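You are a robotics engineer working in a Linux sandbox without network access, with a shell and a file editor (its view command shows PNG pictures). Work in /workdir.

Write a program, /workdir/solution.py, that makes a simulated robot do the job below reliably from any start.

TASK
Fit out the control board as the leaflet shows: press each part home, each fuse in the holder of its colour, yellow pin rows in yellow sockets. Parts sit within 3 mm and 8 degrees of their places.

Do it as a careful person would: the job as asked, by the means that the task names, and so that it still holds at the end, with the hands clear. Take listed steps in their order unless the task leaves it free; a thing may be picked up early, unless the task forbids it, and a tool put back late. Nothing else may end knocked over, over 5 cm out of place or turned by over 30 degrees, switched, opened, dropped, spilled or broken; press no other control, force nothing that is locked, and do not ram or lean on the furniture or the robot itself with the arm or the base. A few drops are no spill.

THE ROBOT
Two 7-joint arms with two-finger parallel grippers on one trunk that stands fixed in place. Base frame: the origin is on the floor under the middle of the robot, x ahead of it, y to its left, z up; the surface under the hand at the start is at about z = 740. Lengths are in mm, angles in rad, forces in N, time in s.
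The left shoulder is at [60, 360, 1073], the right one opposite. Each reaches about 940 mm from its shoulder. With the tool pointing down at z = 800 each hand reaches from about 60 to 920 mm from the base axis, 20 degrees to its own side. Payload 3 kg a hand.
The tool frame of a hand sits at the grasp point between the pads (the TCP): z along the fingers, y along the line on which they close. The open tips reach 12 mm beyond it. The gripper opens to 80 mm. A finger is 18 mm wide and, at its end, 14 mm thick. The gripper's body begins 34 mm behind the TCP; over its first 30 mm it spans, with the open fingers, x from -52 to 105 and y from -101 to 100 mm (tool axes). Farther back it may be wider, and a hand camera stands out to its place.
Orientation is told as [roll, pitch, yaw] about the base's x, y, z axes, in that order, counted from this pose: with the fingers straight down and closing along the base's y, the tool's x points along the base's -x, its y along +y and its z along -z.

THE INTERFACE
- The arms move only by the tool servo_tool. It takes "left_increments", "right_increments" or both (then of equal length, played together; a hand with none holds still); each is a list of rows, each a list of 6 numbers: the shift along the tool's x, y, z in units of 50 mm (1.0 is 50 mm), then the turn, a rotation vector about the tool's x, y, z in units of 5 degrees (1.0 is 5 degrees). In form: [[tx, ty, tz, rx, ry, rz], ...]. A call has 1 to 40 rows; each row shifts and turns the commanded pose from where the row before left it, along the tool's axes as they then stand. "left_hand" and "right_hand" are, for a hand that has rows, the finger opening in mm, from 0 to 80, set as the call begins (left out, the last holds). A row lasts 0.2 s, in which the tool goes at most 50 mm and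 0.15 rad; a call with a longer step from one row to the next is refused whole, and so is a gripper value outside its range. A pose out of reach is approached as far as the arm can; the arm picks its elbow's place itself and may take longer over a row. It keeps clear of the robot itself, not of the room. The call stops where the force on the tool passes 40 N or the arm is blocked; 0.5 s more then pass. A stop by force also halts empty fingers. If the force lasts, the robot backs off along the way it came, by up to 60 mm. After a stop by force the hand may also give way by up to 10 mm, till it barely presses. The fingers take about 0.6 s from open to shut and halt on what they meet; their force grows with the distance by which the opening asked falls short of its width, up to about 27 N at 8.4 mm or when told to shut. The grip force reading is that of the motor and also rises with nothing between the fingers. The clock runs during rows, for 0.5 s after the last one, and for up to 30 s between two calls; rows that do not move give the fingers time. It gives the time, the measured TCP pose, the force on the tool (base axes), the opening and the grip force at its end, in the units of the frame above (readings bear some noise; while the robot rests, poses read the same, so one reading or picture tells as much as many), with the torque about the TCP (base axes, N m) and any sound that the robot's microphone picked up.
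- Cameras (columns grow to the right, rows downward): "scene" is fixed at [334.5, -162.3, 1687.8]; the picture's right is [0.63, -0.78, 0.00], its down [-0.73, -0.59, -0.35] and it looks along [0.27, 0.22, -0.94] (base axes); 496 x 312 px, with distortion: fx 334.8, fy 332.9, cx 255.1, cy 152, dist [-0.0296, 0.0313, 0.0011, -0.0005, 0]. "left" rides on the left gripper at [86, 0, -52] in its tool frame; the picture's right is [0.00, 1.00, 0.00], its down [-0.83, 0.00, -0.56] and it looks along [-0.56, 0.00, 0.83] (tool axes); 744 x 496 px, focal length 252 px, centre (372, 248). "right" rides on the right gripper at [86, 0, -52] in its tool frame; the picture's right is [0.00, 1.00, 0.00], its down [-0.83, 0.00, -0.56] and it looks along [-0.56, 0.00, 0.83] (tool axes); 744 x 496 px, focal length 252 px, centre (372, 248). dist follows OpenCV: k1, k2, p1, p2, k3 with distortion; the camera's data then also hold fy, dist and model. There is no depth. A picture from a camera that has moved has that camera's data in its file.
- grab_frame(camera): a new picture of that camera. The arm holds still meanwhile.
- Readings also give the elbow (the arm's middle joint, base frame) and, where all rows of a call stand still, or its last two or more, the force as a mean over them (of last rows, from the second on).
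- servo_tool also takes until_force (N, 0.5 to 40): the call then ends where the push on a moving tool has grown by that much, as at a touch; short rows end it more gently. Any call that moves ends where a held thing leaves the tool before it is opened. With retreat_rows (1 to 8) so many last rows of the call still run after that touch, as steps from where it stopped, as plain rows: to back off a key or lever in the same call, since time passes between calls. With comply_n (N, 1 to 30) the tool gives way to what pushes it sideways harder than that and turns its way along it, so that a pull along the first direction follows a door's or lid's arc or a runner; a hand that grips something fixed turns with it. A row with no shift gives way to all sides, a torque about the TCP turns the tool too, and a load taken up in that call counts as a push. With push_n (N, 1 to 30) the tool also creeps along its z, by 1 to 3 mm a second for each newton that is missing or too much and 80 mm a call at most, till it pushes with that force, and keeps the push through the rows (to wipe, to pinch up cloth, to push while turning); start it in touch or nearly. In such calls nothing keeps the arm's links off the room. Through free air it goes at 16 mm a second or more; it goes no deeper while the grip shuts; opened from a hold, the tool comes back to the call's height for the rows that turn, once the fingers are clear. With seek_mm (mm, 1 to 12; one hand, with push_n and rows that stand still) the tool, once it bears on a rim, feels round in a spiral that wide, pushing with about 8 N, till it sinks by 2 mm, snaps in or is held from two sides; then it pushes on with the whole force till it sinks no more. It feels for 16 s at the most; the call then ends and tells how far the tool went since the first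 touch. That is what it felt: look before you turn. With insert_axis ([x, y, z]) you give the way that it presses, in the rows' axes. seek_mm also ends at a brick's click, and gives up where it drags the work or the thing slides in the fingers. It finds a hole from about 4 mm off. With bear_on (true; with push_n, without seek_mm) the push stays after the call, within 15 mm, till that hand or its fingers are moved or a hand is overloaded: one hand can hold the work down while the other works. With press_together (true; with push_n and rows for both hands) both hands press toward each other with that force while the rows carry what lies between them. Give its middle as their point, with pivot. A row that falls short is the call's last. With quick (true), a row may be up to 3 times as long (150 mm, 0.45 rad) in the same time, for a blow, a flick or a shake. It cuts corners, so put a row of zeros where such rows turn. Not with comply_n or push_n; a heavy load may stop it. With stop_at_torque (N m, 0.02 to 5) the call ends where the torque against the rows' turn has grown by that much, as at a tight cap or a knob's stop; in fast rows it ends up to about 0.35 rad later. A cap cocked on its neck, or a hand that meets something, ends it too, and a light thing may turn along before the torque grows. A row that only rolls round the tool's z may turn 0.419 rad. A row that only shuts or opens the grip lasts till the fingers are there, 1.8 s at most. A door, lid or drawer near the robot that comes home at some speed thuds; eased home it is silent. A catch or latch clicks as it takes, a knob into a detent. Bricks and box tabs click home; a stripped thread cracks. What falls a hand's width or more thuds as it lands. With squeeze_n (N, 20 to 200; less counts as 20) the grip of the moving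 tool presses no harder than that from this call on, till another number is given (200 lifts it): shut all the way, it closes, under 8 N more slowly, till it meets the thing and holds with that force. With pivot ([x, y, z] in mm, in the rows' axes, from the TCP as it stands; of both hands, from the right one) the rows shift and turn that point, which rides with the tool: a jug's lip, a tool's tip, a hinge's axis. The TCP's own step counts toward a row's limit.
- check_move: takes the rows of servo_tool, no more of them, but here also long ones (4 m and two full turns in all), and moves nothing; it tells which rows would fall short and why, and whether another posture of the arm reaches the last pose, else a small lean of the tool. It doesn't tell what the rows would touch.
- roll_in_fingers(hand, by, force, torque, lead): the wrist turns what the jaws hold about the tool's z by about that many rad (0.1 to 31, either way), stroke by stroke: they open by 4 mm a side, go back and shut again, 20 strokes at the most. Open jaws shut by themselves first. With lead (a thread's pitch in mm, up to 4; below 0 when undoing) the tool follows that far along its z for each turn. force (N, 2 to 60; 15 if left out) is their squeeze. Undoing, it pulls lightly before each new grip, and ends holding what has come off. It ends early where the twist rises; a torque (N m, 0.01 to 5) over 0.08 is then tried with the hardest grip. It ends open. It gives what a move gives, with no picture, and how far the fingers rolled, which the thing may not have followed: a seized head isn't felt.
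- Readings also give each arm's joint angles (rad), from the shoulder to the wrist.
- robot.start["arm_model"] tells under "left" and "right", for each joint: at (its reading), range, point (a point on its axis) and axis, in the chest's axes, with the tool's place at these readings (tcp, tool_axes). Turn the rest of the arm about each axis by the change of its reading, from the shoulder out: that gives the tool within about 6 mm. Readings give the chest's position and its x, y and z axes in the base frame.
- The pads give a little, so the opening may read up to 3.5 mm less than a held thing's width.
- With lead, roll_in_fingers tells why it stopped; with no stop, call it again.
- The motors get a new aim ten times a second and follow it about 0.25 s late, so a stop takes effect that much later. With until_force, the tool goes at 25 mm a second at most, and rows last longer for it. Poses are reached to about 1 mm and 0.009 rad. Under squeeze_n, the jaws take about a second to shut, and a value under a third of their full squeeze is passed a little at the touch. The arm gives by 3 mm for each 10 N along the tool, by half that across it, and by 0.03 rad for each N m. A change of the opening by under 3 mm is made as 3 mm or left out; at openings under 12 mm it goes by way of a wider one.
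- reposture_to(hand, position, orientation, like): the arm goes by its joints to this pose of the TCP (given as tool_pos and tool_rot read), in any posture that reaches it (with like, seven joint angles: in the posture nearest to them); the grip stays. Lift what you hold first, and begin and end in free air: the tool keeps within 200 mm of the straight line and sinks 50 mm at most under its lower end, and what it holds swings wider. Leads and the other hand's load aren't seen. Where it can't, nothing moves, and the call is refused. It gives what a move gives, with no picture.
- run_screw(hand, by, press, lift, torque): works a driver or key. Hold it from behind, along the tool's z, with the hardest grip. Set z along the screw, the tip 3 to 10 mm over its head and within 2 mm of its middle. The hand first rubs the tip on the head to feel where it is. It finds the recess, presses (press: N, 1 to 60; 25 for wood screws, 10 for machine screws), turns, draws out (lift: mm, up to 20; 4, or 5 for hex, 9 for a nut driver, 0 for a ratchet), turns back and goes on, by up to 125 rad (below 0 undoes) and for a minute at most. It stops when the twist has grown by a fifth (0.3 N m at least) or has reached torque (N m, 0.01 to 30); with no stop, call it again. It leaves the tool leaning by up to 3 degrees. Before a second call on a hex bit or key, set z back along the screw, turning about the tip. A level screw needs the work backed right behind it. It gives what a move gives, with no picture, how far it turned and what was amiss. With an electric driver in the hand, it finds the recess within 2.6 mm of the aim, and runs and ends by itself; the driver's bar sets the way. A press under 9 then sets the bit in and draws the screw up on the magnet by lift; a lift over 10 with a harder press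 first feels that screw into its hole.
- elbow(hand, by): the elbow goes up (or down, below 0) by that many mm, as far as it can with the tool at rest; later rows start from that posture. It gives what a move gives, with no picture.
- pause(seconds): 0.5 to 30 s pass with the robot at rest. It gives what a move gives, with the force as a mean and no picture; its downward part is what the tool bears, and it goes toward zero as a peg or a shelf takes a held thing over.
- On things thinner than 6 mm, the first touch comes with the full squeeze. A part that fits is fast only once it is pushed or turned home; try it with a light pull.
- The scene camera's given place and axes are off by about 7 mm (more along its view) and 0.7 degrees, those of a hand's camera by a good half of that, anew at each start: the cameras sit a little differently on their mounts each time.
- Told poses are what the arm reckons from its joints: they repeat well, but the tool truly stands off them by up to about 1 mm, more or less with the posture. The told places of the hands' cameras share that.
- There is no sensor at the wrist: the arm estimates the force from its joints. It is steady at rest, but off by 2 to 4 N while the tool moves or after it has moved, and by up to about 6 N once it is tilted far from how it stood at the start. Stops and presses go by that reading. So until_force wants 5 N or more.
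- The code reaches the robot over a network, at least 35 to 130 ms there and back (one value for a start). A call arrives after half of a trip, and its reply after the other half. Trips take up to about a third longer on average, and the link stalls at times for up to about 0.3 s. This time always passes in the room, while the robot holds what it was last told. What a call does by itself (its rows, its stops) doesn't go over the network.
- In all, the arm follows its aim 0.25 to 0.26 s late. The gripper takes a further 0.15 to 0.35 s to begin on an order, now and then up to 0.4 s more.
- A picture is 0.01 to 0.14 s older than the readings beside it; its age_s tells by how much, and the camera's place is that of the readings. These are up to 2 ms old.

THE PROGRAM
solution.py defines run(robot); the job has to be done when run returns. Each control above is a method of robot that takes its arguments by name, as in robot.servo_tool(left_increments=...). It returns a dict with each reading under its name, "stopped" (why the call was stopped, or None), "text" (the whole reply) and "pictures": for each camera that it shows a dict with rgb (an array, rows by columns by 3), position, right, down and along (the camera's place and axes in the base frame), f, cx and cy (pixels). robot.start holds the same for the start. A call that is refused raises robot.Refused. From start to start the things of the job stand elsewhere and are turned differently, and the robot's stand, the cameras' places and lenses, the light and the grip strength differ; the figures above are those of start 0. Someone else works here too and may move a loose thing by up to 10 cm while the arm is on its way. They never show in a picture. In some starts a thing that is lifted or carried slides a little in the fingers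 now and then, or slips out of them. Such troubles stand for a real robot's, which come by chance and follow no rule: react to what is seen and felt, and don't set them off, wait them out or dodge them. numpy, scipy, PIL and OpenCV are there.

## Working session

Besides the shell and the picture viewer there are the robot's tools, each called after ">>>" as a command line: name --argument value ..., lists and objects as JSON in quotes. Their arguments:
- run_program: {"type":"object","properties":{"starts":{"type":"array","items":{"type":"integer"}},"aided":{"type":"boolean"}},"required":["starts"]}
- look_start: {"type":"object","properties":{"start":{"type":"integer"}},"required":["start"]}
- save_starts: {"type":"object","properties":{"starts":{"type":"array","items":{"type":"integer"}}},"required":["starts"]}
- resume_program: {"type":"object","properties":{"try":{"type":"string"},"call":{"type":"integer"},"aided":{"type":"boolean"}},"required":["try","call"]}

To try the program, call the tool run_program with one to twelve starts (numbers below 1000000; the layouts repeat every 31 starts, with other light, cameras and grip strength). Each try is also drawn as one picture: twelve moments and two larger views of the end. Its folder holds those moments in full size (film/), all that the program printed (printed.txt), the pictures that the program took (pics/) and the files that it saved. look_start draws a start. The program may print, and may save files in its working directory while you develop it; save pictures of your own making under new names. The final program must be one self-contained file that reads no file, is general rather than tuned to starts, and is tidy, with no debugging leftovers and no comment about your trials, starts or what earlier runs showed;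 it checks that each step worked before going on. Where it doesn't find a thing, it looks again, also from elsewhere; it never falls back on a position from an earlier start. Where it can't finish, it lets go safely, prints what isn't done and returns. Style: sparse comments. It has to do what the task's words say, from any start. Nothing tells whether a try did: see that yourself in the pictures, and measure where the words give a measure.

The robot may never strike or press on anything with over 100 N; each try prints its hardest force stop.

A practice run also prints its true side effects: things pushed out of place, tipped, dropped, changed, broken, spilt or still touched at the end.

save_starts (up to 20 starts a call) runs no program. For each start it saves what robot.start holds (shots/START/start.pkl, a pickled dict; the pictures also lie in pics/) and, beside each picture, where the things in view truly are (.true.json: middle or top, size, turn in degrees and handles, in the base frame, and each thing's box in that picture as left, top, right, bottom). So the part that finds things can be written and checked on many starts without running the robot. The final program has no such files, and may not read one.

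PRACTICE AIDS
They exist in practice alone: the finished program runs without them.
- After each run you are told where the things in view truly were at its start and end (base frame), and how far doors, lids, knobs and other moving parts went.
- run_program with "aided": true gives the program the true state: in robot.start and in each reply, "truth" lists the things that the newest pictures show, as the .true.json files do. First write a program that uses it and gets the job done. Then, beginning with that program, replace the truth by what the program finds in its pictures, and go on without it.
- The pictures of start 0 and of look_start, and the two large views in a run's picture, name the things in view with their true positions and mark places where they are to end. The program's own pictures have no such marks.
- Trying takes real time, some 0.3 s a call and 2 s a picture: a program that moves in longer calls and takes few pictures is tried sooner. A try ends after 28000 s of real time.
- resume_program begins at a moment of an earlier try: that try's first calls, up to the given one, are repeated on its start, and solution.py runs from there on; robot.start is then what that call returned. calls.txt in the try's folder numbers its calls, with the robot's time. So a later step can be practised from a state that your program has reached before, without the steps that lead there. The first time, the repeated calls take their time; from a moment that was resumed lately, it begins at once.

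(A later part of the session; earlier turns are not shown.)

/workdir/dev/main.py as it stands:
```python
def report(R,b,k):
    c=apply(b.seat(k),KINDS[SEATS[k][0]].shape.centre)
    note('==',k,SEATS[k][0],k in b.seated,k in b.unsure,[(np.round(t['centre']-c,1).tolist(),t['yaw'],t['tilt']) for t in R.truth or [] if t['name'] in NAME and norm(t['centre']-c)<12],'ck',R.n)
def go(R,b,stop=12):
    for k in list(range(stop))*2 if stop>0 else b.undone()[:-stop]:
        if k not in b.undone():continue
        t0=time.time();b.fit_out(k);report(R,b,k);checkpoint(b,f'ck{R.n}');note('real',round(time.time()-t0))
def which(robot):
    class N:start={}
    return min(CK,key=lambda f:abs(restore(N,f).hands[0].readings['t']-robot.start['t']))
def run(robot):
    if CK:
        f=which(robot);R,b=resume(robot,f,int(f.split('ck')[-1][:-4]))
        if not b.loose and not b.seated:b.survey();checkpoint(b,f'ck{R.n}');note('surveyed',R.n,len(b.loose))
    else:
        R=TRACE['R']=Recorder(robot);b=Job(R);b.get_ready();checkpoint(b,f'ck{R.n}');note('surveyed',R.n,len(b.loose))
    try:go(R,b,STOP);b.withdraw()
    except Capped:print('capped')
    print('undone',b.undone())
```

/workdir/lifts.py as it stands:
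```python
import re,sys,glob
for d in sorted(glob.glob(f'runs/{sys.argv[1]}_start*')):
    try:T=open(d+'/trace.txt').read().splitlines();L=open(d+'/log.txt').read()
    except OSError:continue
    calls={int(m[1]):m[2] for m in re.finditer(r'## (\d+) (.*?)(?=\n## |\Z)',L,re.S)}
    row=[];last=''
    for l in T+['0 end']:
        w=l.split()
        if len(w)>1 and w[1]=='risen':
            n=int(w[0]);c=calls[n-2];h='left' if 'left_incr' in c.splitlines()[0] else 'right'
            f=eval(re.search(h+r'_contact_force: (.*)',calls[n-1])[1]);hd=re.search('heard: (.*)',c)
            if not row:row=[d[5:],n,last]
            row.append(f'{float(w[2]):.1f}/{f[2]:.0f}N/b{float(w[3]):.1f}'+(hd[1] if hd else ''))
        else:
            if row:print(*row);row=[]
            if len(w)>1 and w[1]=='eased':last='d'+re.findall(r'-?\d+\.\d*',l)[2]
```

>>> run_program --starts '[0,1,2,8,11,15,16,18,19,20]' --aided true

```text
start 0: the program ran to its end; ended at 2140 s after 1204 calls; force stops 0; side effects: none; picture: runs/042_start0/film.png
truly, at the start (base frame, mm): stepper driver middle [733.0, 238.0, 750.0], turned 35.0 degrees; stepper driver middle [711.0, -18.0, 761.0], turned -130.0 degrees; stepper driver middle [741.0, 278.0, 747.0], turned 27.0 degrees; stepper driver middle [700.0, 106.0, 761.0], turned -142.0 degrees; radio module middle [683.0, 392.0, 747.0], turned -38.0 degrees; display module middle [646.0, 199.0, 762.0], turned 84.0 degrees; red blade fuse middle [724.0, -58.0, 742.0], turned 121.0 degrees; blue blade fuse middle [541.0, -142.0, 756.0], turned 109.0 degrees; heater relay middle [574.0, -187.0, 762.0], turned 134.0 degrees; terminal plug middle [658.0, -234.0, 746.0], turned 108.0 degrees; terminal plug middle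 [496.0, 189.0, 760.0], turned -176.0 degrees; terminal plug middle [510.0, -238.0, 746.0], turned 33.0 degrees; teal t-shirt middle [592.0, -433.0, 784.0], its own corners (two of the hem, then the upper outer ends) [[601.0, -527.0, 743.0], [573.0, -423.0, 742.0], [721.0, -514.0, 752.0], [533.0, -502.0, 741.0]], the middle of its top edge [625.0, -323.0, 745.0], 12% lying open; control board middle [605.0, 60.0, 765.0], turned -90.0 degrees; control kit board middle [605.0, 60.0, 753.0], turned -90.0 degrees
truly, at the end (base frame, mm): stepper driver middle [637.0, 34.0, 779.0], turned -89.0 degrees; stepper driver middle [636.0, 121.0, 779.0], turned -89.0 degrees; stepper driver middle [636.0, 92.0, 779.0], turned -90.0 degrees; stepper driver middle [637.0, 63.0, 779.0], turned -89.0 degrees; radio module middle [636.0, 1.0, 775.0], turned -89.0 degrees; display module middle [583.0, 6.0, 776.0], turned -89.0 degrees; red blade fuse middle [602.0, 81.0, 779.0], turned 91.0 degrees; blue blade fuse middle [602.0, 48.0, 779.0], turned 91.0 degrees; heater relay middle [601.0, 118.0, 785.0], turned -88.0 degrees; terminal plug middle [566.0, 93.0, 778.0], turned -90.0 degrees; terminal plug middle [566.0, 122.0, 778.0], turned -89.0 degrees; terminal plug middle [567.0, 64.0, 778.0], turned -89.0 degrees; teal t-shirt middle [592.0, -433.0, 784.0], its own corners (two of the hem, then the upper outer ends) [[601.0, -527.0, 743.0], [573.0, -423.0, 742.0], [721.0, -514.0, 752.0], [533.0, -502.0, 741.0]], the middle of its top edge [625.0, -323.0, 745.0], 12% lying open; control board middle [605.0, 61.0, 765.0], turned -89.0 degrees; control kit board middle [605.0, 60.0, 753.0], turned -89.0 degrees
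undone []

start 1: the program ran to its end; ended at 1755 s after 1030 calls; force stops 0; side effects: none; picture: runs/042_start1/film.png
truly, at the start (base frame, mm): stepper driver middle [727.0, 151.0, 748.0], turned -173.0 degrees; stepper driver middle [730.0, -127.0, 751.0], turned -10.0 degrees; stepper driver middle [752.0, 77.0, 747.0], turned 73.0 degrees; stepper driver middle [743.0, 16.0, 747.0], turned 130.0 degrees; radio module middle [622.0, 160.0, 762.0], turned 180.0 degrees; display module middle [600.0, 45.0, 765.0], turned -90.0 degrees; red blade fuse middle [683.0, -54.0, 756.0], turned 59.0 degrees; blue blade fuse middle [531.0, -414.0, 742.0], turned 151.0 degrees; heater relay middle [457.0, -61.0, 751.0], turned -5.0 degrees; terminal plug middle [527.0, -202.0, 760.0], turned -95.0 degrees; terminal plug middle [639.0, -283.0, 760.0], turned 69.0 degrees; terminal plug middle [493.0, -396.0, 746.0], turned 144.0 degrees; control board middle [605.0, -90.0, 765.0], turned -90.0 degrees; controller leaflet middle [860.0, -183.0, 873.0], turned -88.0 degrees; control kit board middle [605.0, -90.0, 753.0], turned -90.0 degrees; teal t-shirt middle [592.0, -583.0, 784.0], its own corners (two of the hem, then the upper outer ends) [[601.0, -677.0, 743.0], [573.0, -573.0, 742.0], [721.0, -664.0, 752.0], [533.0, -652.0, 741.0]], the middle of its top edge [625.0, -473.0, 745.0], 12% lying open
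truly, at the end (base frame, mm): stepper driver middle [635.0, -88.0, 779.0], turned -90.0 degrees; stepper driver middle [635.0, -30.0, 779.0], turned -89.0 degrees; stepper driver middle [635.0, -59.0, 779.0], turned -90.0 degrees; stepper driver middle [635.0, -117.0, 779.0], turned -90.0 degrees; radio module middle [633.0, -150.0, 775.0], turned -89.0 degrees; display module middle [581.0, -145.0, 776.0], turned -89.0 degrees; red blade fuse middle [600.0, -69.0, 779.0], turned 90.0 degrees; blue blade fuse middle [600.0, -102.0, 779.0], turned 90.0 degrees; heater relay middle [600.0, -33.0, 785.0], turned -89.0 degrees; terminal plug middle [565.0, -87.0, 778.0], turned -89.0 degrees; terminal plug middle [564.0, -29.0, 778.0], turned -90.0 degrees; terminal plug middle [565.0, -58.0, 778.0], turned -88.0 degrees; teal t-shirt middle [592.0, -583.0, 784.0], its own corners (two of the hem, then the upper outer ends) [[601.0, -677.0, 743.0], [573.0, -573.0, 742.0], [721.0, -664.0, 752.0], [533.0, -652.0, 741.0]], the middle of its top edge [625.0, -473.0, 745.0], 12% lying open; control board middle [603.0, -91.0, 765.0], turned -90.0 degrees; control kit board middle [603.0, -90.0, 753.0], turned -90.0 degrees
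undone []

start 2: the program ran to its end; ended at 2417 s after 1350 calls; force stops 1, the hardest at 40 N; side effects: none; picture: runs/042_start2/film.png
truly, at the start (base frame, mm): stepper driver middle [744.0, 181.0, 761.0], turned -77.0 degrees; stepper driver middle [760.0, 137.0, 761.0], turned 153.0 degrees; stepper driver middle [648.0, 220.0, 761.0], turned 157.0 degrees; stepper driver middle [678.0, 329.0, 747.0], turned -97.0 degrees; radio module middle [754.0, 43.0, 761.0], turned 103.0 degrees; display module middle [763.0, 251.0, 754.0], turned 8.0 degrees; red blade fuse middle [791.0, 89.0, 742.0], turned 74.0 degrees; blue blade fuse middle [653.0, -194.0, 756.0], turned 152.0 degrees; heater relay middle [725.0, -274.0, 748.0], turned -66.0 degrees; terminal plug middle [694.0, -269.0, 752.0], turned -17.0 degrees; terminal plug middle [673.0, -305.0, 746.0], turned -37.0 degrees; terminal plug middle [748.0, -231.0, 760.0], turned 66.0 degrees; teal t-shirt middle [642.0, -483.0, 784.0], its own corners (two of the hem, then the upper outer ends) [[650.0, -577.0, 743.0], [623.0, -473.0, 742.0], [771.0, -564.0, 752.0], [583.0, -552.0, 741.0]], the middle of its top edge [675.0, -373.0, 745.0], 12% lying open; control board middle [655.0, 10.0, 765.0], turned -90.0 degrees; control kit board middle [655.0, 10.0, 753.0], turned -90.0 degrees
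truly, at the end (base frame, mm): stepper driver middle [687.0, 12.0, 779.0], turned -90.0 degrees; stepper driver middle [687.0, 41.0, 779.0], turned -90.0 degrees; stepper driver middle [687.0, -17.0, 779.0], turned -90.0 degrees; stepper driver middle [687.0, 70.0, 779.0], turned -90.0 degrees; radio module middle [685.0, -50.0, 775.0], turned -90.0 degrees; display module middle [633.0, -44.0, 776.0], turned -91.0 degrees; red blade fuse middle [652.0, 31.0, 779.0], turned 90.0 degrees; blue blade fuse middle [652.0, -2.0, 779.0], turned 90.0 degrees; heater relay middle [652.0, 68.0, 785.0], turned -90.0 degrees; terminal plug middle [617.0, 72.0, 778.0], turned -90.0 degrees; terminal plug middle [617.0, 14.0, 778.0], turned -91.0 degrees; terminal plug middle [617.0, 43.0, 778.0], turned -89.0 degrees; teal t-shirt middle [642.0, -483.0, 784.0], its own corners (two of the hem, then the upper outer ends) [[650.0, -577.0, 743.0], [623.0, -473.0, 742.0], [771.0, -564.0, 752.0], [583.0, -552.0, 741.0]], the middle of its top edge [675.0, -373.0, 745.0], 12% lying open
undone []

start 8: the program ran to its end; ended at 2909 s after 1663 calls; force stops 2, the hardest at 40 N; side effects: none; picture: runs/042_start8/film.png
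truly, at the start (base frame, mm): stepper driver middle [682.0, 214.0, 747.0], turned 164.0 degrees; stepper driver middle [646.0, 195.0, 750.0], turned 66.0 degrees; stepper driver middle [662.0, 116.0, 761.0], turned 50.0 degrees; stepper driver middle [744.0, 107.0, 751.0], turned 38.0 degrees; radio module middle [707.0, -68.0, 761.0], turned -33.0 degrees; display module middle [738.0, 13.0, 747.0], turned -14.0 degrees; red blade fuse middle [689.0, -242.0, 756.0], turned 47.0 degrees; blue blade fuse middle [669.0, -348.0, 756.0], turned -172.0 degrees; heater relay middle [509.0, -314.0, 762.0], turned 117.0 degrees; terminal plug middle [579.0, -316.0, 760.0], turned 52.0 degrees; terminal plug middle [499.0, -209.0, 760.0], turned -26.0 degrees; terminal plug middle [673.0, -389.0, 746.0], turned 102.0 degrees; teal t-shirt middle [592.0, -583.0, 784.0], its own corners (two of the hem, then the upper outer ends) [[600.0, -677.0, 743.0], [573.0, -573.0, 742.0], [721.0, -664.0, 752.0], [533.0, -652.0, 741.0]], the middle of its top edge [625.0, -473.0, 745.0], 12% lying open; control board middle [605.0, -90.0, 765.0], turned -90.0 degrees; control kit board middle [605.0, -90.0, 753.0], turned -90.0 degrees; controller leaflet middle [857.0, -41.0, 873.0], turned -89.0 degrees
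truly, at the end (base frame, mm): stepper driver middle [631.0, -60.0, 779.0], turned -89.0 degrees; stepper driver middle [631.0, -89.0, 779.0], turned -89.0 degrees; stepper driver middle [632.0, -118.0, 779.0], turned -89.0 degrees; stepper driver middle [631.0, -31.0, 779.0], turned -89.0 degrees; radio module middle [630.0, -151.0, 775.0], turned -89.0 degrees; display module middle [578.0, -146.0, 776.0], turned -89.0 degrees; red blade fuse middle [596.0, -71.0, 779.0], turned -89.0 degrees; blue blade fuse middle [596.0, -104.0, 779.0], turned -89.0 degrees; heater relay middle [596.0, -34.0, 785.0], turned -91.0 degrees; terminal plug middle [561.0, -88.0, 778.0], turned -90.0 degrees; terminal plug middle [561.0, -59.0, 778.0], turned -90.0 degrees; terminal plug middle [561.0, -30.0, 778.0], turned -89.0 degrees; teal t-shirt middle [592.0, -583.0, 784.0], its own corners (two of the hem, then the upper outer ends) [[600.0, -677.0, 743.0], [573.0, -573.0, 742.0], [721.0, -664.0, 752.0], [533.0, -652.0, 741.0]], the middle of its top edge [625.0, -473.0, 745.0], 12% lying open; control board middle [599.0, -92.0, 765.0], turned -89.0 degrees; control kit board middle [600.0, -92.0, 753.0], turned -89.0 degrees
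undone []

start 11: the program ran to its end; ended at 1960 s after 1086 calls; force stops 2, the hardest at 41 N; side effects: none; picture: runs/042_start11/film.png
truly, at the start (base frame, mm): stepper driver middle [697.0, 216.0, 761.0], turned 57.0 degrees; stepper driver middle [765.0, 135.0, 747.0], turned 14.0 degrees; stepper driver middle [747.0, 78.0, 747.0], turned -52.0 degrees; stepper driver middle [761.0, 13.0, 747.0], turned -43.0 degrees; radio module middle [642.0, 119.0, 761.0], turned 88.0 degrees; display module middle [623.0, 186.0, 762.0], turned 46.0 degrees; red blade fuse middle [595.0, -169.0, 756.0], turned 153.0 degrees; blue blade fuse middle [607.0, -306.0, 756.0], turned 92.0 degrees; heater relay middle [481.0, -150.0, 756.0], turned -81.0 degrees; terminal plug middle [521.0, 164.0, 760.0], turned -88.0 degrees; terminal plug middle [486.0, -333.0, 746.0], turned 93.0 degrees; terminal plug middle [713.0, -261.0, 760.0], turned 149.0 degrees; control board middle [605.0, -40.0, 765.0], turned -90.0 degrees; control kit board middle [605.0, -40.0, 753.0], turned -90.0 degrees; controller leaflet middle [873.0, 10.0, 873.0], turned -90.0 degrees; teal t-shirt middle [592.0, -533.0, 784.0], its own corners (two of the hem, then the upper outer ends) [[600.0, -627.0, 743.0], [573.0, -523.0, 742.0], [721.0, -614.0, 752.0], [533.0, -602.0, 741.0]], the middle of its top edge [625.0, -423.0, 745.0], 12% lying open
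truly, at the end (base frame, mm): stepper driver middle [636.0, 20.0, 779.0], turned -90.0 degrees; stepper driver middle [637.0, -9.0, 779.0], turned -90.0 degrees; stepper driver middle [637.0, -38.0, 779.0], turned -90.0 degrees; stepper driver middle [636.0, -67.0, 779.0], turned -89.0 degrees; radio module middle [634.0, -100.0, 775.0], turned -90.0 degrees; display module middle [582.0, -94.0, 776.0], turned -90.0 degrees; red blade fuse middle [602.0, -19.0, 779.0], turned -90.0 degrees; blue blade fuse middle [601.0, -52.0, 779.0], turned 90.0 degrees; heater relay middle [602.0, 18.0, 785.0], turned -90.0 degrees; terminal plug middle [566.0, -7.0, 778.0], turned -89.0 degrees; terminal plug middle [566.0, -36.0, 778.0], turned -92.0 degrees; terminal plug middle [567.0, 22.0, 778.0], turned -91.0 degrees; teal t-shirt middle [592.0, -533.0, 784.0], its own corners (two of the hem, then the upper outer ends) [[600.0, -627.0, 743.0], [573.0, -523.0, 742.0], [721.0, -614.0, 752.0], [533.0, -602.0, 741.0]], the middle of its top edge [625.0, -423.0, 745.0], 12% lying open; control board middle [604.0, -40.0, 765.0], turned -90.0 degrees; control kit board middle [605.0, -40.0, 753.0], turned -90.0 degrees
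undone []

start 15: the program ran to its end; ended at 2114 s after 1245 calls; force stops 1, the hardest at 40 N; side effects: none; picture: runs/042_start15/film.png
truly, at the start (base frame, mm): stepper driver middle [736.0, 264.0, 761.0], turned 178.0 degrees; stepper driver middle [737.0, -102.0, 761.0], turned 180.0 degrees; stepper driver middle [801.0, 132.0, 747.0], turned -74.0 degrees; stepper driver middle [734.0, -149.0, 761.0], turned -118.0 degrees; radio module middle [794.0, 55.0, 747.0], turned 13.0 degrees; display module middle [670.0, 267.0, 761.0], turned 158.0 degrees; red blade fuse middle [798.0, -89.0, 742.0], turned 57.0 degrees; blue blade fuse middle [634.0, -145.0, 756.0], turned -162.0 degrees; heater relay middle [797.0, -259.0, 751.0], turned -178.0 degrees; terminal plug middle [535.0, -300.0, 746.0], turned -25.0 degrees; terminal plug middle [589.0, -140.0, 760.0], turned 101.0 degrees; terminal plug middle [553.0, -168.0, 760.0], turned 155.0 degrees; control board middle [655.0, 10.0, 765.0], turned -90.0 degrees; control kit board middle [655.0, 10.0, 753.0], turned -90.0 degrees; teal t-shirt middle [642.0, -483.0, 784.0], its own corners (two of the hem, then the upper outer ends) [[650.0, -577.0, 743.0], [623.0, -473.0, 742.0], [771.0, -564.0, 752.0], [583.0, -552.0, 741.0]], the middle of its top edge [675.0, -373.0, 745.0], 12% lying open; controller leaflet middle [938.0, -64.0, 873.0], turned -87.0 degrees
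truly, at the end (base frame, mm): stepper driver middle [684.0, 42.0, 779.0], turned -90.0 degrees; stepper driver middle [684.0, 71.0, 779.0], turned -89.0 degrees; stepper driver middle [684.0, 13.0, 779.0], turned -90.0 degrees; stepper driver middle [684.0, -16.0, 779.0], turned -89.0 degrees; radio module middle [682.0, -49.0, 775.0], turned -90.0 degrees; display module middle [630.0, -43.0, 776.0], turned -90.0 degrees; red blade fuse middle [649.0, 32.0, 779.0], turned 90.0 degrees; blue blade fuse middle [649.0, -1.0, 779.0], turned -90.0 degrees; heater relay middle [649.0, 69.0, 785.0], turned -90.0 degrees; terminal plug middle [614.0, 15.0, 778.0], turned -90.0 degrees; terminal plug middle [614.0, 44.0, 778.0], turned -90.0 degrees; terminal plug middle [614.0, 73.0, 778.0], turned -88.0 degrees; teal t-shirt middle [642.0, -483.0, 784.0], its own corners (two of the hem, then the upper outer ends) [[650.0, -577.0, 743.0], [623.0, -473.0, 742.0], [771.0, -564.0, 752.0], [583.0, -552.0, 741.0]], the middle of its top edge [675.0, -373.0, 745.0], 12% lying open
undone []

start 16: the program ran to its end; ended at 1742 s after 1023 calls; force stops 1, the hardest at 40 N; side effects: none; picture: runs/042_start16/film.png
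truly, at the start (base frame, mm): stepper driver middle [756.0, 233.0, 761.0], turned -62.0 degrees; stepper driver middle [756.0, 14.0, 761.0], turned -20.0 degrees; stepper driver middle [727.0, 163.0, 761.0], turned 99.0 degrees; stepper driver middle [786.0, 301.0, 747.0], turned 141.0 degrees; radio module middle [669.0, -135.0, 762.0], turned 167.0 degrees; display module middle [687.0, 305.0, 747.0], turned 16.0 degrees; red blade fuse middle [747.0, -63.0, 756.0], turned -123.0 degrees; blue blade fuse middle [567.0, -169.0, 756.0], turned 3.0 degrees; heater relay middle [584.0, -196.0, 762.0], turned -92.0 degrees; terminal plug middle [630.0, -175.0, 760.0], turned -114.0 degrees; terminal plug middle [756.0, -289.0, 748.0], turned 162.0 degrees; terminal plug middle [727.0, -208.0, 760.0], turned -45.0 degrees; control board middle [655.0, 10.0, 765.0], turned -90.0 degrees; control kit board middle [655.0, 10.0, 753.0], turned -90.0 degrees; controller leaflet middle [892.0, 7.0, 873.0], turned -92.0 degrees; teal t-shirt middle [642.0, -483.0, 784.0], its own corners (two of the hem, then the upper outer ends) [[650.0, -577.0, 743.0], [623.0, -473.0, 742.0], [771.0, -564.0, 752.0], [583.0, -552.0, 741.0]], the middle of its top edge [675.0, -373.0, 745.0], 12% lying open
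truly, at the end (base frame, mm): stepper driver middle [684.0, 40.0, 779.0], turned -90.0 degrees; stepper driver middle [684.0, 11.0, 779.0], turned -90.0 degrees; stepper driver middle [684.0, -18.0, 779.0], turned -90.0 degrees; stepper driver middle [684.0, 69.0, 779.0], turned -90.0 degrees; radio module middle [681.0, -51.0, 775.0], turned -90.0 degrees; display module middle [629.0, -45.0, 776.0], turned -90.0 degrees; red blade fuse middle [649.0, 30.0, 779.0], turned -90.0 degrees; blue blade fuse middle [649.0, -3.0, 779.0], turned 90.0 degrees; heater relay middle [649.0, 67.0, 785.0], turned -91.0 degrees; terminal plug middle [614.0, 42.0, 778.0], turned -92.0 degrees; terminal plug middle [614.0, 72.0, 778.0], turned -91.0 degrees; terminal plug middle [614.0, 14.0, 778.0], turned -91.0 degrees; teal t-shirt middle [642.0, -483.0, 784.0], its own corners (two of the hem, then the upper outer ends) [[650.0, -577.0, 743.0], [623.0, -473.0, 742.0], [771.0, -564.0, 752.0], [583.0, -552.0, 741.0]], the middle of its top edge [675.0, -373.0, 745.0], 12% lying open
undone []

start 18: the program ran to its end; ended at 2137 s after 1133 calls; force stops 0; side effects: none; picture: runs/042_start18/film.png
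truly, at the start (base frame, mm): stepper driver middle [730.0, 20.0, 750.0], turned -2.0 degrees; stepper driver middle [715.0, 142.0, 758.0], turned 0.0 degrees; stepper driver middle [613.0, 214.0, 761.0], turned 27.0 degrees; stepper driver middle [618.0, -109.0, 761.0], turned 100.0 degrees; radio module middle [638.0, 150.0, 761.0], turned -177.0 degrees; display module middle [739.0, 207.0, 747.0], turned 81.0 degrees; red blade fuse middle [687.0, -88.0, 756.0], turned 97.0 degrees; blue blade fuse middle [562.0, -151.0, 756.0], turned -12.0 degrees; heater relay middle [485.0, -229.0, 755.0], turned 134.0 degrees; terminal plug middle [529.0, 208.0, 760.0], turned -143.0 degrees; terminal plug middle [567.0, -237.0, 760.0], turned 65.0 degrees; terminal plug middle [518.0, 58.0, 760.0], turned 12.0 degrees; control board middle [605.0, 10.0, 765.0], turned -90.0 degrees; teal t-shirt middle [592.0, -483.0, 784.0], its own corners (two of the hem, then the upper outer ends) [[600.0, -577.0, 743.0], [573.0, -473.0, 742.0], [721.0, -564.0, 752.0], [533.0, -552.0, 741.0]], the middle of its top edge [625.0, -373.0, 745.0], 12% lying open; control kit board middle [605.0, 10.0, 753.0], turned -90.0 degrees; controller leaflet middle [855.0, 74.0, 873.0], turned -89.0 degrees
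truly, at the end (base frame, mm): stepper driver middle [636.0, -17.0, 780.0], turned -89.0 degrees; stepper driver middle [636.0, 41.0, 779.0], turned -90.0 degrees; stepper driver middle [636.0, 12.0, 779.0], turned -90.0 degrees; stepper driver middle [636.0, 70.0, 779.0], turned -90.0 degrees; radio module middle [634.0, -50.0, 775.0], turned -90.0 degrees; display module middle [582.0, -45.0, 776.0], turned -89.0 degrees; red blade fuse middle [601.0, 30.0, 779.0], turned 90.0 degrees; blue blade fuse middle [601.0, -2.0, 779.0], turned 90.0 degrees; heater relay middle [601.0, 67.0, 785.0], turned -89.0 degrees; terminal plug middle [566.0, 42.0, 778.0], turned -89.0 degrees; terminal plug middle [566.0, 71.0, 778.0], turned -89.0 degrees; terminal plug middle [566.0, 13.0, 778.0], turned -89.0 degrees; teal t-shirt middle [592.0, -483.0, 784.0], its own corners (two of the hem, then the upper outer ends) [[600.0, -577.0, 743.0], [573.0, -473.0, 742.0], [721.0, -564.0, 752.0], [533.0, -552.0, 741.0]], the middle of its top edge [625.0, -373.0, 745.0], 12% lying open; control board middle [604.0, 10.0, 765.0], turned -90.0 degrees; control kit board middle [604.0, 10.0, 753.0], turned -90.0 degrees
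undone []

start 19: the program ran to its end; ended at 1660 s after 977 calls; force stops 0; side effects: none; picture: runs/042_start19/film.png
truly, at the start (base frame, mm): stepper driver middle [742.0, 164.0, 747.0], turned -76.0 degrees; stepper driver middle [738.0, 289.0, 747.0], turned 98.0 degrees; stepper driver middle [690.0, 182.0, 761.0], turned -146.0 degrees; stepper driver middle [701.0, 5.0, 761.0], turned -88.0 degrees; radio module middle [667.0, 138.0, 764.0], turned -90.0 degrees; display module middle [706.0, 128.0, 761.0], turned -94.0 degrees; red blade fuse middle [716.0, 79.0, 756.0], turned -69.0 degrees; blue blade fuse middle [706.0, -175.0, 756.0], turned -15.0 degrees; heater relay middle [617.0, -241.0, 762.0], turned 10.0 degrees; terminal plug middle [568.0, -314.0, 746.0], turned 72.0 degrees; terminal plug middle [449.0, -90.0, 746.0], turned -139.0 degrees; terminal plug middle [594.0, -129.0, 760.0], turned -139.0 degrees; teal t-shirt middle [592.0, -483.0, 784.0], its own corners (two of the hem, then the upper outer ends) [[600.0, -577.0, 743.0], [573.0, -473.0, 742.0], [721.0, -564.0, 752.0], [533.0, -552.0, 741.0]], the middle of its top edge [625.0, -373.0, 745.0], 12% lying open; control board middle [605.0, 10.0, 765.0], turned -90.0 degrees; control kit board middle [605.0, 10.0, 753.0], turned -90.0 degrees
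truly, at the end (base frame, mm): stepper driver middle [636.0, -17.0, 779.0], turned -90.0 degrees; stepper driver middle [637.0, 70.0, 779.0], turned -90.0 degrees; stepper driver middle [636.0, 12.0, 779.0], turned -90.0 degrees; stepper driver middle [637.0, 41.0, 779.0], turned -90.0 degrees; radio module middle [634.0, -50.0, 775.0], turned -90.0 degrees; display module middle [582.0, -44.0, 776.0], turned -90.0 degrees; red blade fuse middle [601.0, 31.0, 779.0], turned 90.0 degrees; blue blade fuse middle [601.0, -2.0, 779.0], turned 90.0 degrees; heater relay middle [601.0, 68.0, 785.0], turned -91.0 degrees; terminal plug middle [566.0, 14.0, 778.0], turned -91.0 degrees; terminal plug middle [567.0, 72.0, 778.0], turned -89.0 degrees; terminal plug middle [566.0, 43.0, 778.0], turned -92.0 degrees; teal t-shirt middle [592.0, -483.0, 784.0], its own corners (two of the hem, then the upper outer ends) [[600.0, -577.0, 743.0], [573.0, -473.0, 742.0], [721.0, -564.0, 752.0], [533.0, -552.0, 741.0]], the middle of its top edge [625.0, -373.0, 745.0], 12% lying open; control board middle [604.0, 10.0, 765.0], turned -90.0 degrees; control kit board middle [605.0, 10.0, 753.0], turned -90.0 degrees
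undone []

start 20: the program ran to its end; ended at 1982 s after 1161 calls; force stops 2, the hardest at 40 N; side effects: none; picture: runs/042_start20/film.png
truly, at the start (base frame, mm): stepper driver middle [740.0, -23.0, 747.0], turned 32.0 degrees; stepper driver middle [756.0, 71.0, 747.0], turned 105.0 degrees; stepper driver middle [752.0, -84.0, 751.0], turned 65.0 degrees; stepper driver middle [674.0, 169.0, 761.0], turned 90.0 degrees; radio module middle [754.0, 177.0, 747.0], turned 6.0 degrees; display module middle [719.0, -157.0, 754.0], turned 50.0 degrees; red blade fuse middle [686.0, 57.0, 756.0], turned 118.0 degrees; blue blade fuse middle [527.0, -49.0, 756.0], turned -65.0 degrees; heater relay middle [678.0, -334.0, 762.0], turned -19.0 degrees; terminal plug middle [762.0, -331.0, 748.0], turned 92.0 degrees; terminal plug middle [634.0, -383.0, 746.0], turned 31.0 degrees; terminal plug middle [497.0, -360.0, 760.0], turned 85.0 degrees; control board middle [605.0, -90.0, 765.0], turned -90.0 degrees; control kit board middle [605.0, -90.0, 753.0], turned -90.0 degrees; teal t-shirt middle [592.0, -583.0, 784.0], its own corners (two of the hem, then the upper outer ends) [[601.0, -677.0, 743.0], [573.0, -573.0, 742.0], [721.0, -664.0, 752.0], [533.0, -652.0, 741.0]], the middle of its top edge [625.0, -473.0, 745.0], 12% lying open; controller leaflet middle [895.0, -58.0, 873.0], turned -88.0 degrees
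truly, at the end (base frame, mm): stepper driver middle [636.0, -59.0, 779.0], turned -89.0 degrees; stepper driver middle [636.0, -117.0, 780.0], turned -91.0 degrees; stepper driver middle [636.0, -30.0, 780.0], turned -90.0 degrees; stepper driver middle [636.0, -88.0, 779.0], turned -90.0 degrees; radio module middle [634.0, -150.0, 775.0], turned -90.0 degrees; display module middle [582.0, -144.0, 776.0], turned -90.0 degrees; red blade fuse middle [601.0, -69.0, 779.0], turned -90.0 degrees; blue blade fuse middle [601.0, -102.0, 779.0], turned -90.0 degrees; heater relay middle [601.0, -32.0, 785.0], turned -90.0 degrees; terminal plug middle [566.0, -28.0, 778.0], turned -92.0 degrees; terminal plug middle [566.0, -86.0, 778.0], turned -88.0 degrees; terminal plug middle [566.0, -57.0, 778.0], turned -91.0 degrees; teal t-shirt middle [592.0, -583.0, 784.0], its own corners (two of the hem, then the upper outer ends) [[601.0, -677.0, 743.0], [573.0, -573.0, 742.0], [721.0, -664.0, 752.0], [533.0, -652.0, 741.0]], the middle of its top edge [625.0, -473.0, 745.0], 12% lying open; control board middle [604.0, -90.0, 765.0], turned -90.0 degrees; control kit board middle [605.0, -90.0, 753.0], turned -90.0 degrees
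undone []
```

```bash
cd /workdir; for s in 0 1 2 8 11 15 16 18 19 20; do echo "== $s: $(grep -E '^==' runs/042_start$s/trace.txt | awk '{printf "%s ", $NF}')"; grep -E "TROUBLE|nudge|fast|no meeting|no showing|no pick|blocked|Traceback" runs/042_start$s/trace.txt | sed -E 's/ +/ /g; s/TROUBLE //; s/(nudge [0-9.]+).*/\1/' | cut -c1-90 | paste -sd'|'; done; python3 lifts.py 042
```

```text
== 0: 335 410 470 540 606 685 826 895 947 1010 1084 1203 
243 the driver slipped out at [469. 38. 812.]|340 the driver is not to be had at [700. 106. 761.]|695 the blue fuse is not to be had at [ 541. -142. 756.]|713 the blue fuse is not to be had at [ 544. -150. 756.]|731 the blue fuse is not to be had at [ 542. -151. 756.]|883 fast 0.1 [ 2.1 -4.6 -5.5]|934 fast 0.0 [ 0.4 -6.2 -5.2]|1038 no meeting the left hand finds no way to [478. 55. 860.]|1112 no meeting the left hand finds no way to [478. 56. 859.]|1128 the plug slipped out at [457. -51. 819.]
== 1: 277 339 398 476 517 598 689 746 783 847 941 1029 
409 the driver is not to be had at [743. 16. 747.]|615 the other hand cannot take the part|888 the other hand cannot take the part
== 2: 302 363 427 489 531 597 656 741 791 1223 1285 1348 
779 fast 0.1 [-0.2 -0.5 -5. ]|869 the part does not go in|960 the part does not go in|1054 the part does not go in|1147 the part does not go in|1183 no meeting the left hand has no room at [554. 140. 848.]
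== 8: 253 314 393 454 496 839 1248 1332 1391 1453 1517 1661 
204 the driver is not to be had at [743. 106. 751.]|537 the red fuse slipped out at [492. -44. 828.]|634 the part does not go in|688 the red fuse slipped out at [540. 44. 868.]|736 the red fuse slipped out at [528. 33. 869.]|925 the part does not go in|1006 the blue fuse slipped out at [553. 64. 854.]|1174 the part does not go in|1528 the plug is not to be had at [ 577. -317. 760.]|1581 the other hand cannot take the part
== 11: 312 380 469 555 597 683 744 806 848 909 972 1084 
608 the red fuse is not to be had at [ 595. -169. 757.]|1008 the plug slipped out at [438. 10. 791.]
== 15: 262 336 412 483 573 638 928 1018 1061 1119 1178 1244 
267 the driver is not to be had at [735. 264. 761.]|416 the driver is not to be had at [ 734. -148. 761.]|484 no pick the left hand cannot reach [805. 57. 786.]|489 the radio is not to be had at [793. 55. 746.]|497 no pick the left hand cannot reach [805. 58. 786.]|561 fast 0.1 [1.4 5.7 1.7]|856 the part does not go in|1231 fast 0.1 [ 4.9 -2.8 -4.2]
== 16: 283 353 421 487 546 604 698 756 795 860 960 1021 
211 the driver is not to be had at [756. 233. 761.]|522 fast 0.0 [ 1.3 -2.6 -3. ]|686 fast 0.0 [ 1.8 0.2 -4.1]|866 the plug is not to be had at [ 627. -175. 760.]|948 fast 0.2 [ 3. -2.6 -5.3]
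== 18: 308 386 449 591 635 720 786 879 942 1007 1073 1132 
313 the driver is not to be had at [715. 142. 759.]|342 no meeting the right hand has no room at [ 493. -137. 837.]|421 no showing the left hand finds no way to [455. 123. 838.]|454 nudge 7.23|455 the driver is not to be had at [730. 32. 750.]|471 nudge 12.06|472 the driver is not to be had at [725. 48. 750.]|484 nudge 9.09|485 the driver is not to be had at [727. 59. 750.]|499 nudge 8.77|500 the driver is not to be had at [728. 71. 750.]|518 the driver is not to be had at [726. 69. 750.]|774 fast 0.0 [ 4.4 3.2 -4. ]|803 the other hand cannot take the part|1041 no showing the left hand finds no way to [455. 123. 838.]|1103 no showing the left hand finds no way to [455. 123. 838.]|1104 no showing the left hand finds no way to [376. 52. 907.]
== 19: 257 319 390 484 547 609 672 733 771 826 891 976 
397 nudge 0.67|398 the driver is not to be had at [745. 175. 747.]|417 the driver is not to be had at [741. 177. 747.]
== 20: 248 312 373 455 500 563 707 773 846 935 1012 1158 
623 the blue fuse slipped out at [490. -51. 804.]|834 fast 0.1 [ 0.1 -3.1 -3.4]|856 the plug slipped out at [ 495. -360. 804.]|1061 the plug slipped out at [566. -87. 789.]
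042_start0 882 d-2.05 0.0/1N/b0.0
042_start0 933 d-3.68 0.0/1N/b0.0
042_start15 560 d-3.55 0.0/2N/b0.0
042_start15 729 d3.47 0.0/-0N/b0.0 3.0/1N/b0.1 5.1/2N/b0.1 7.7/1N/b-0.1 10.2/0N/b0.1
042_start15 805 d7.78 0.0/0N/b0.0 2.6/2N/b-0.1 5.0/1N/b-0.1 7.6/3N/b0.0 9.9/1N/b0.0
042_start15 843 d4.09 0.0/-0N/b0.0 0.0/-4N/b-0.1 7.1/2N/b-0.3 8.6/1N/b-0.2 10.8/1N/b-0.0
042_start15 1230 d1.81 0.0/1N/b0.0
042_start16 521 d-3.01 0.0/2N/b0.0
042_start16 685 d1.38 0.0/2N/b0.0
042_start16 947 d1.17 0.0/2N/b0.0
042_start18 773 d2.82 0.0/0N/b0.0
042_start2 778 d-1.04 0.0/-0N/b0.0
042_start20 833 d-2.72 0.0/1N/b0.0
042_start20 1089 d-2.72 0.0/2N/b0.0 2.5/0N/b-0.0 4.7/-1N/b-0.4 8.2/-1N/b-0.5 10.1/-2N/b-0.6 12.1/-1N/b-0.4
042_start8 1073 d4.09 0.1/1N/b0.0 0.2/-6N/b-0.1 5.4/0N/b-0.1 7.9/-0N/b-0.3 10.2/-0N/b0.1
042_start8 1112 d4.23 0.0/1N/b0.0 0.0/-4N/b-0.0 5.7/1N/b-0.1 8.5/-0N/b0.0 10.6/0N/b0.1
042_start8 1161 d4.46 0.0/-0N/b0.0 0.1/-4N/b0.1 6.0/-0N/b0.0 8.2/-1N/b0.2 10.7/-1N/b0.1
```

View /workdir/runs/042_start8/film.png

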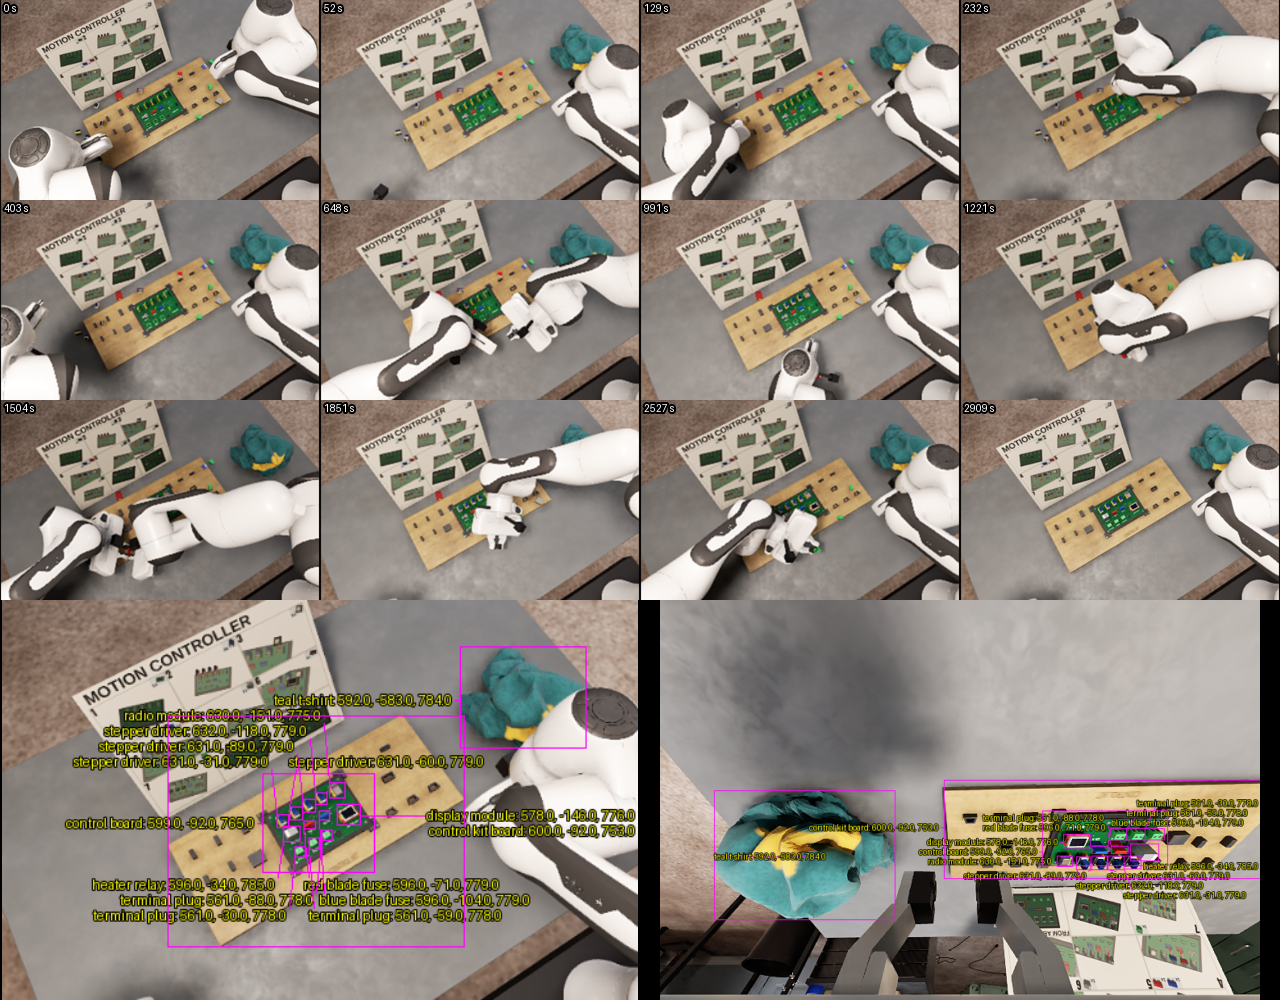

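```bash
cd /workdir && ls && wc -l src/*.py && cat build.sh mk.sh
```

```text
__pycache__
build.sh
crop.py
dev
drops.py
lifts.py
lst.py
mk.sh
mont.py
ortho.py
paths.py
pics
pics.py
pushes.py
runs
shots
solution.py
src
src_030
src_032
src_033pre
src_035
src_039
src_040pre
src_042
start0
strip.py
tilts.py
tr.py
v
   108 src/00_geometry.py
    93 src/10_shapes.py
   107 src/15_models.py
   308 src/20_vision.py
    93 src/30_boxes.py
    65 src/40_arms.py
   136 src/45_hands.py
   168 src/50_cell.py
    93 src/55_calibrate.py
   117 src/60_bench.py
   135 src/62_grasps.py
   375 src/65_parts.py
   118 src/70_finder.py
   146 src/75_routes.py
   205 src/80_handling.py
   179 src/85_seating.py
   136 src/90_job.py
  2582 total
#!/bin/sh
# build.sh [dev files...]: solution.py = src/*.py + the given files
cat src/*.py "$@" > solution.py
#!/bin/sh
# mk.sh STOP [RUN/ckN ...]: dev build that does the seats below STOP (or the next -STOP), perhaps from checkpoints
./build.sh dev/rec.py dev/main.py
echo "STOP=$1" >> solution.py; shift
echo "CK=[$(for c in "$@"; do ls /workdir/runs/$c.pkl >/dev/null && printf "'/workdir/runs/$c.pkl',"; done)]" >> solution.py
python3 -m py_compile solution.py && tail -2 solution.py
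```

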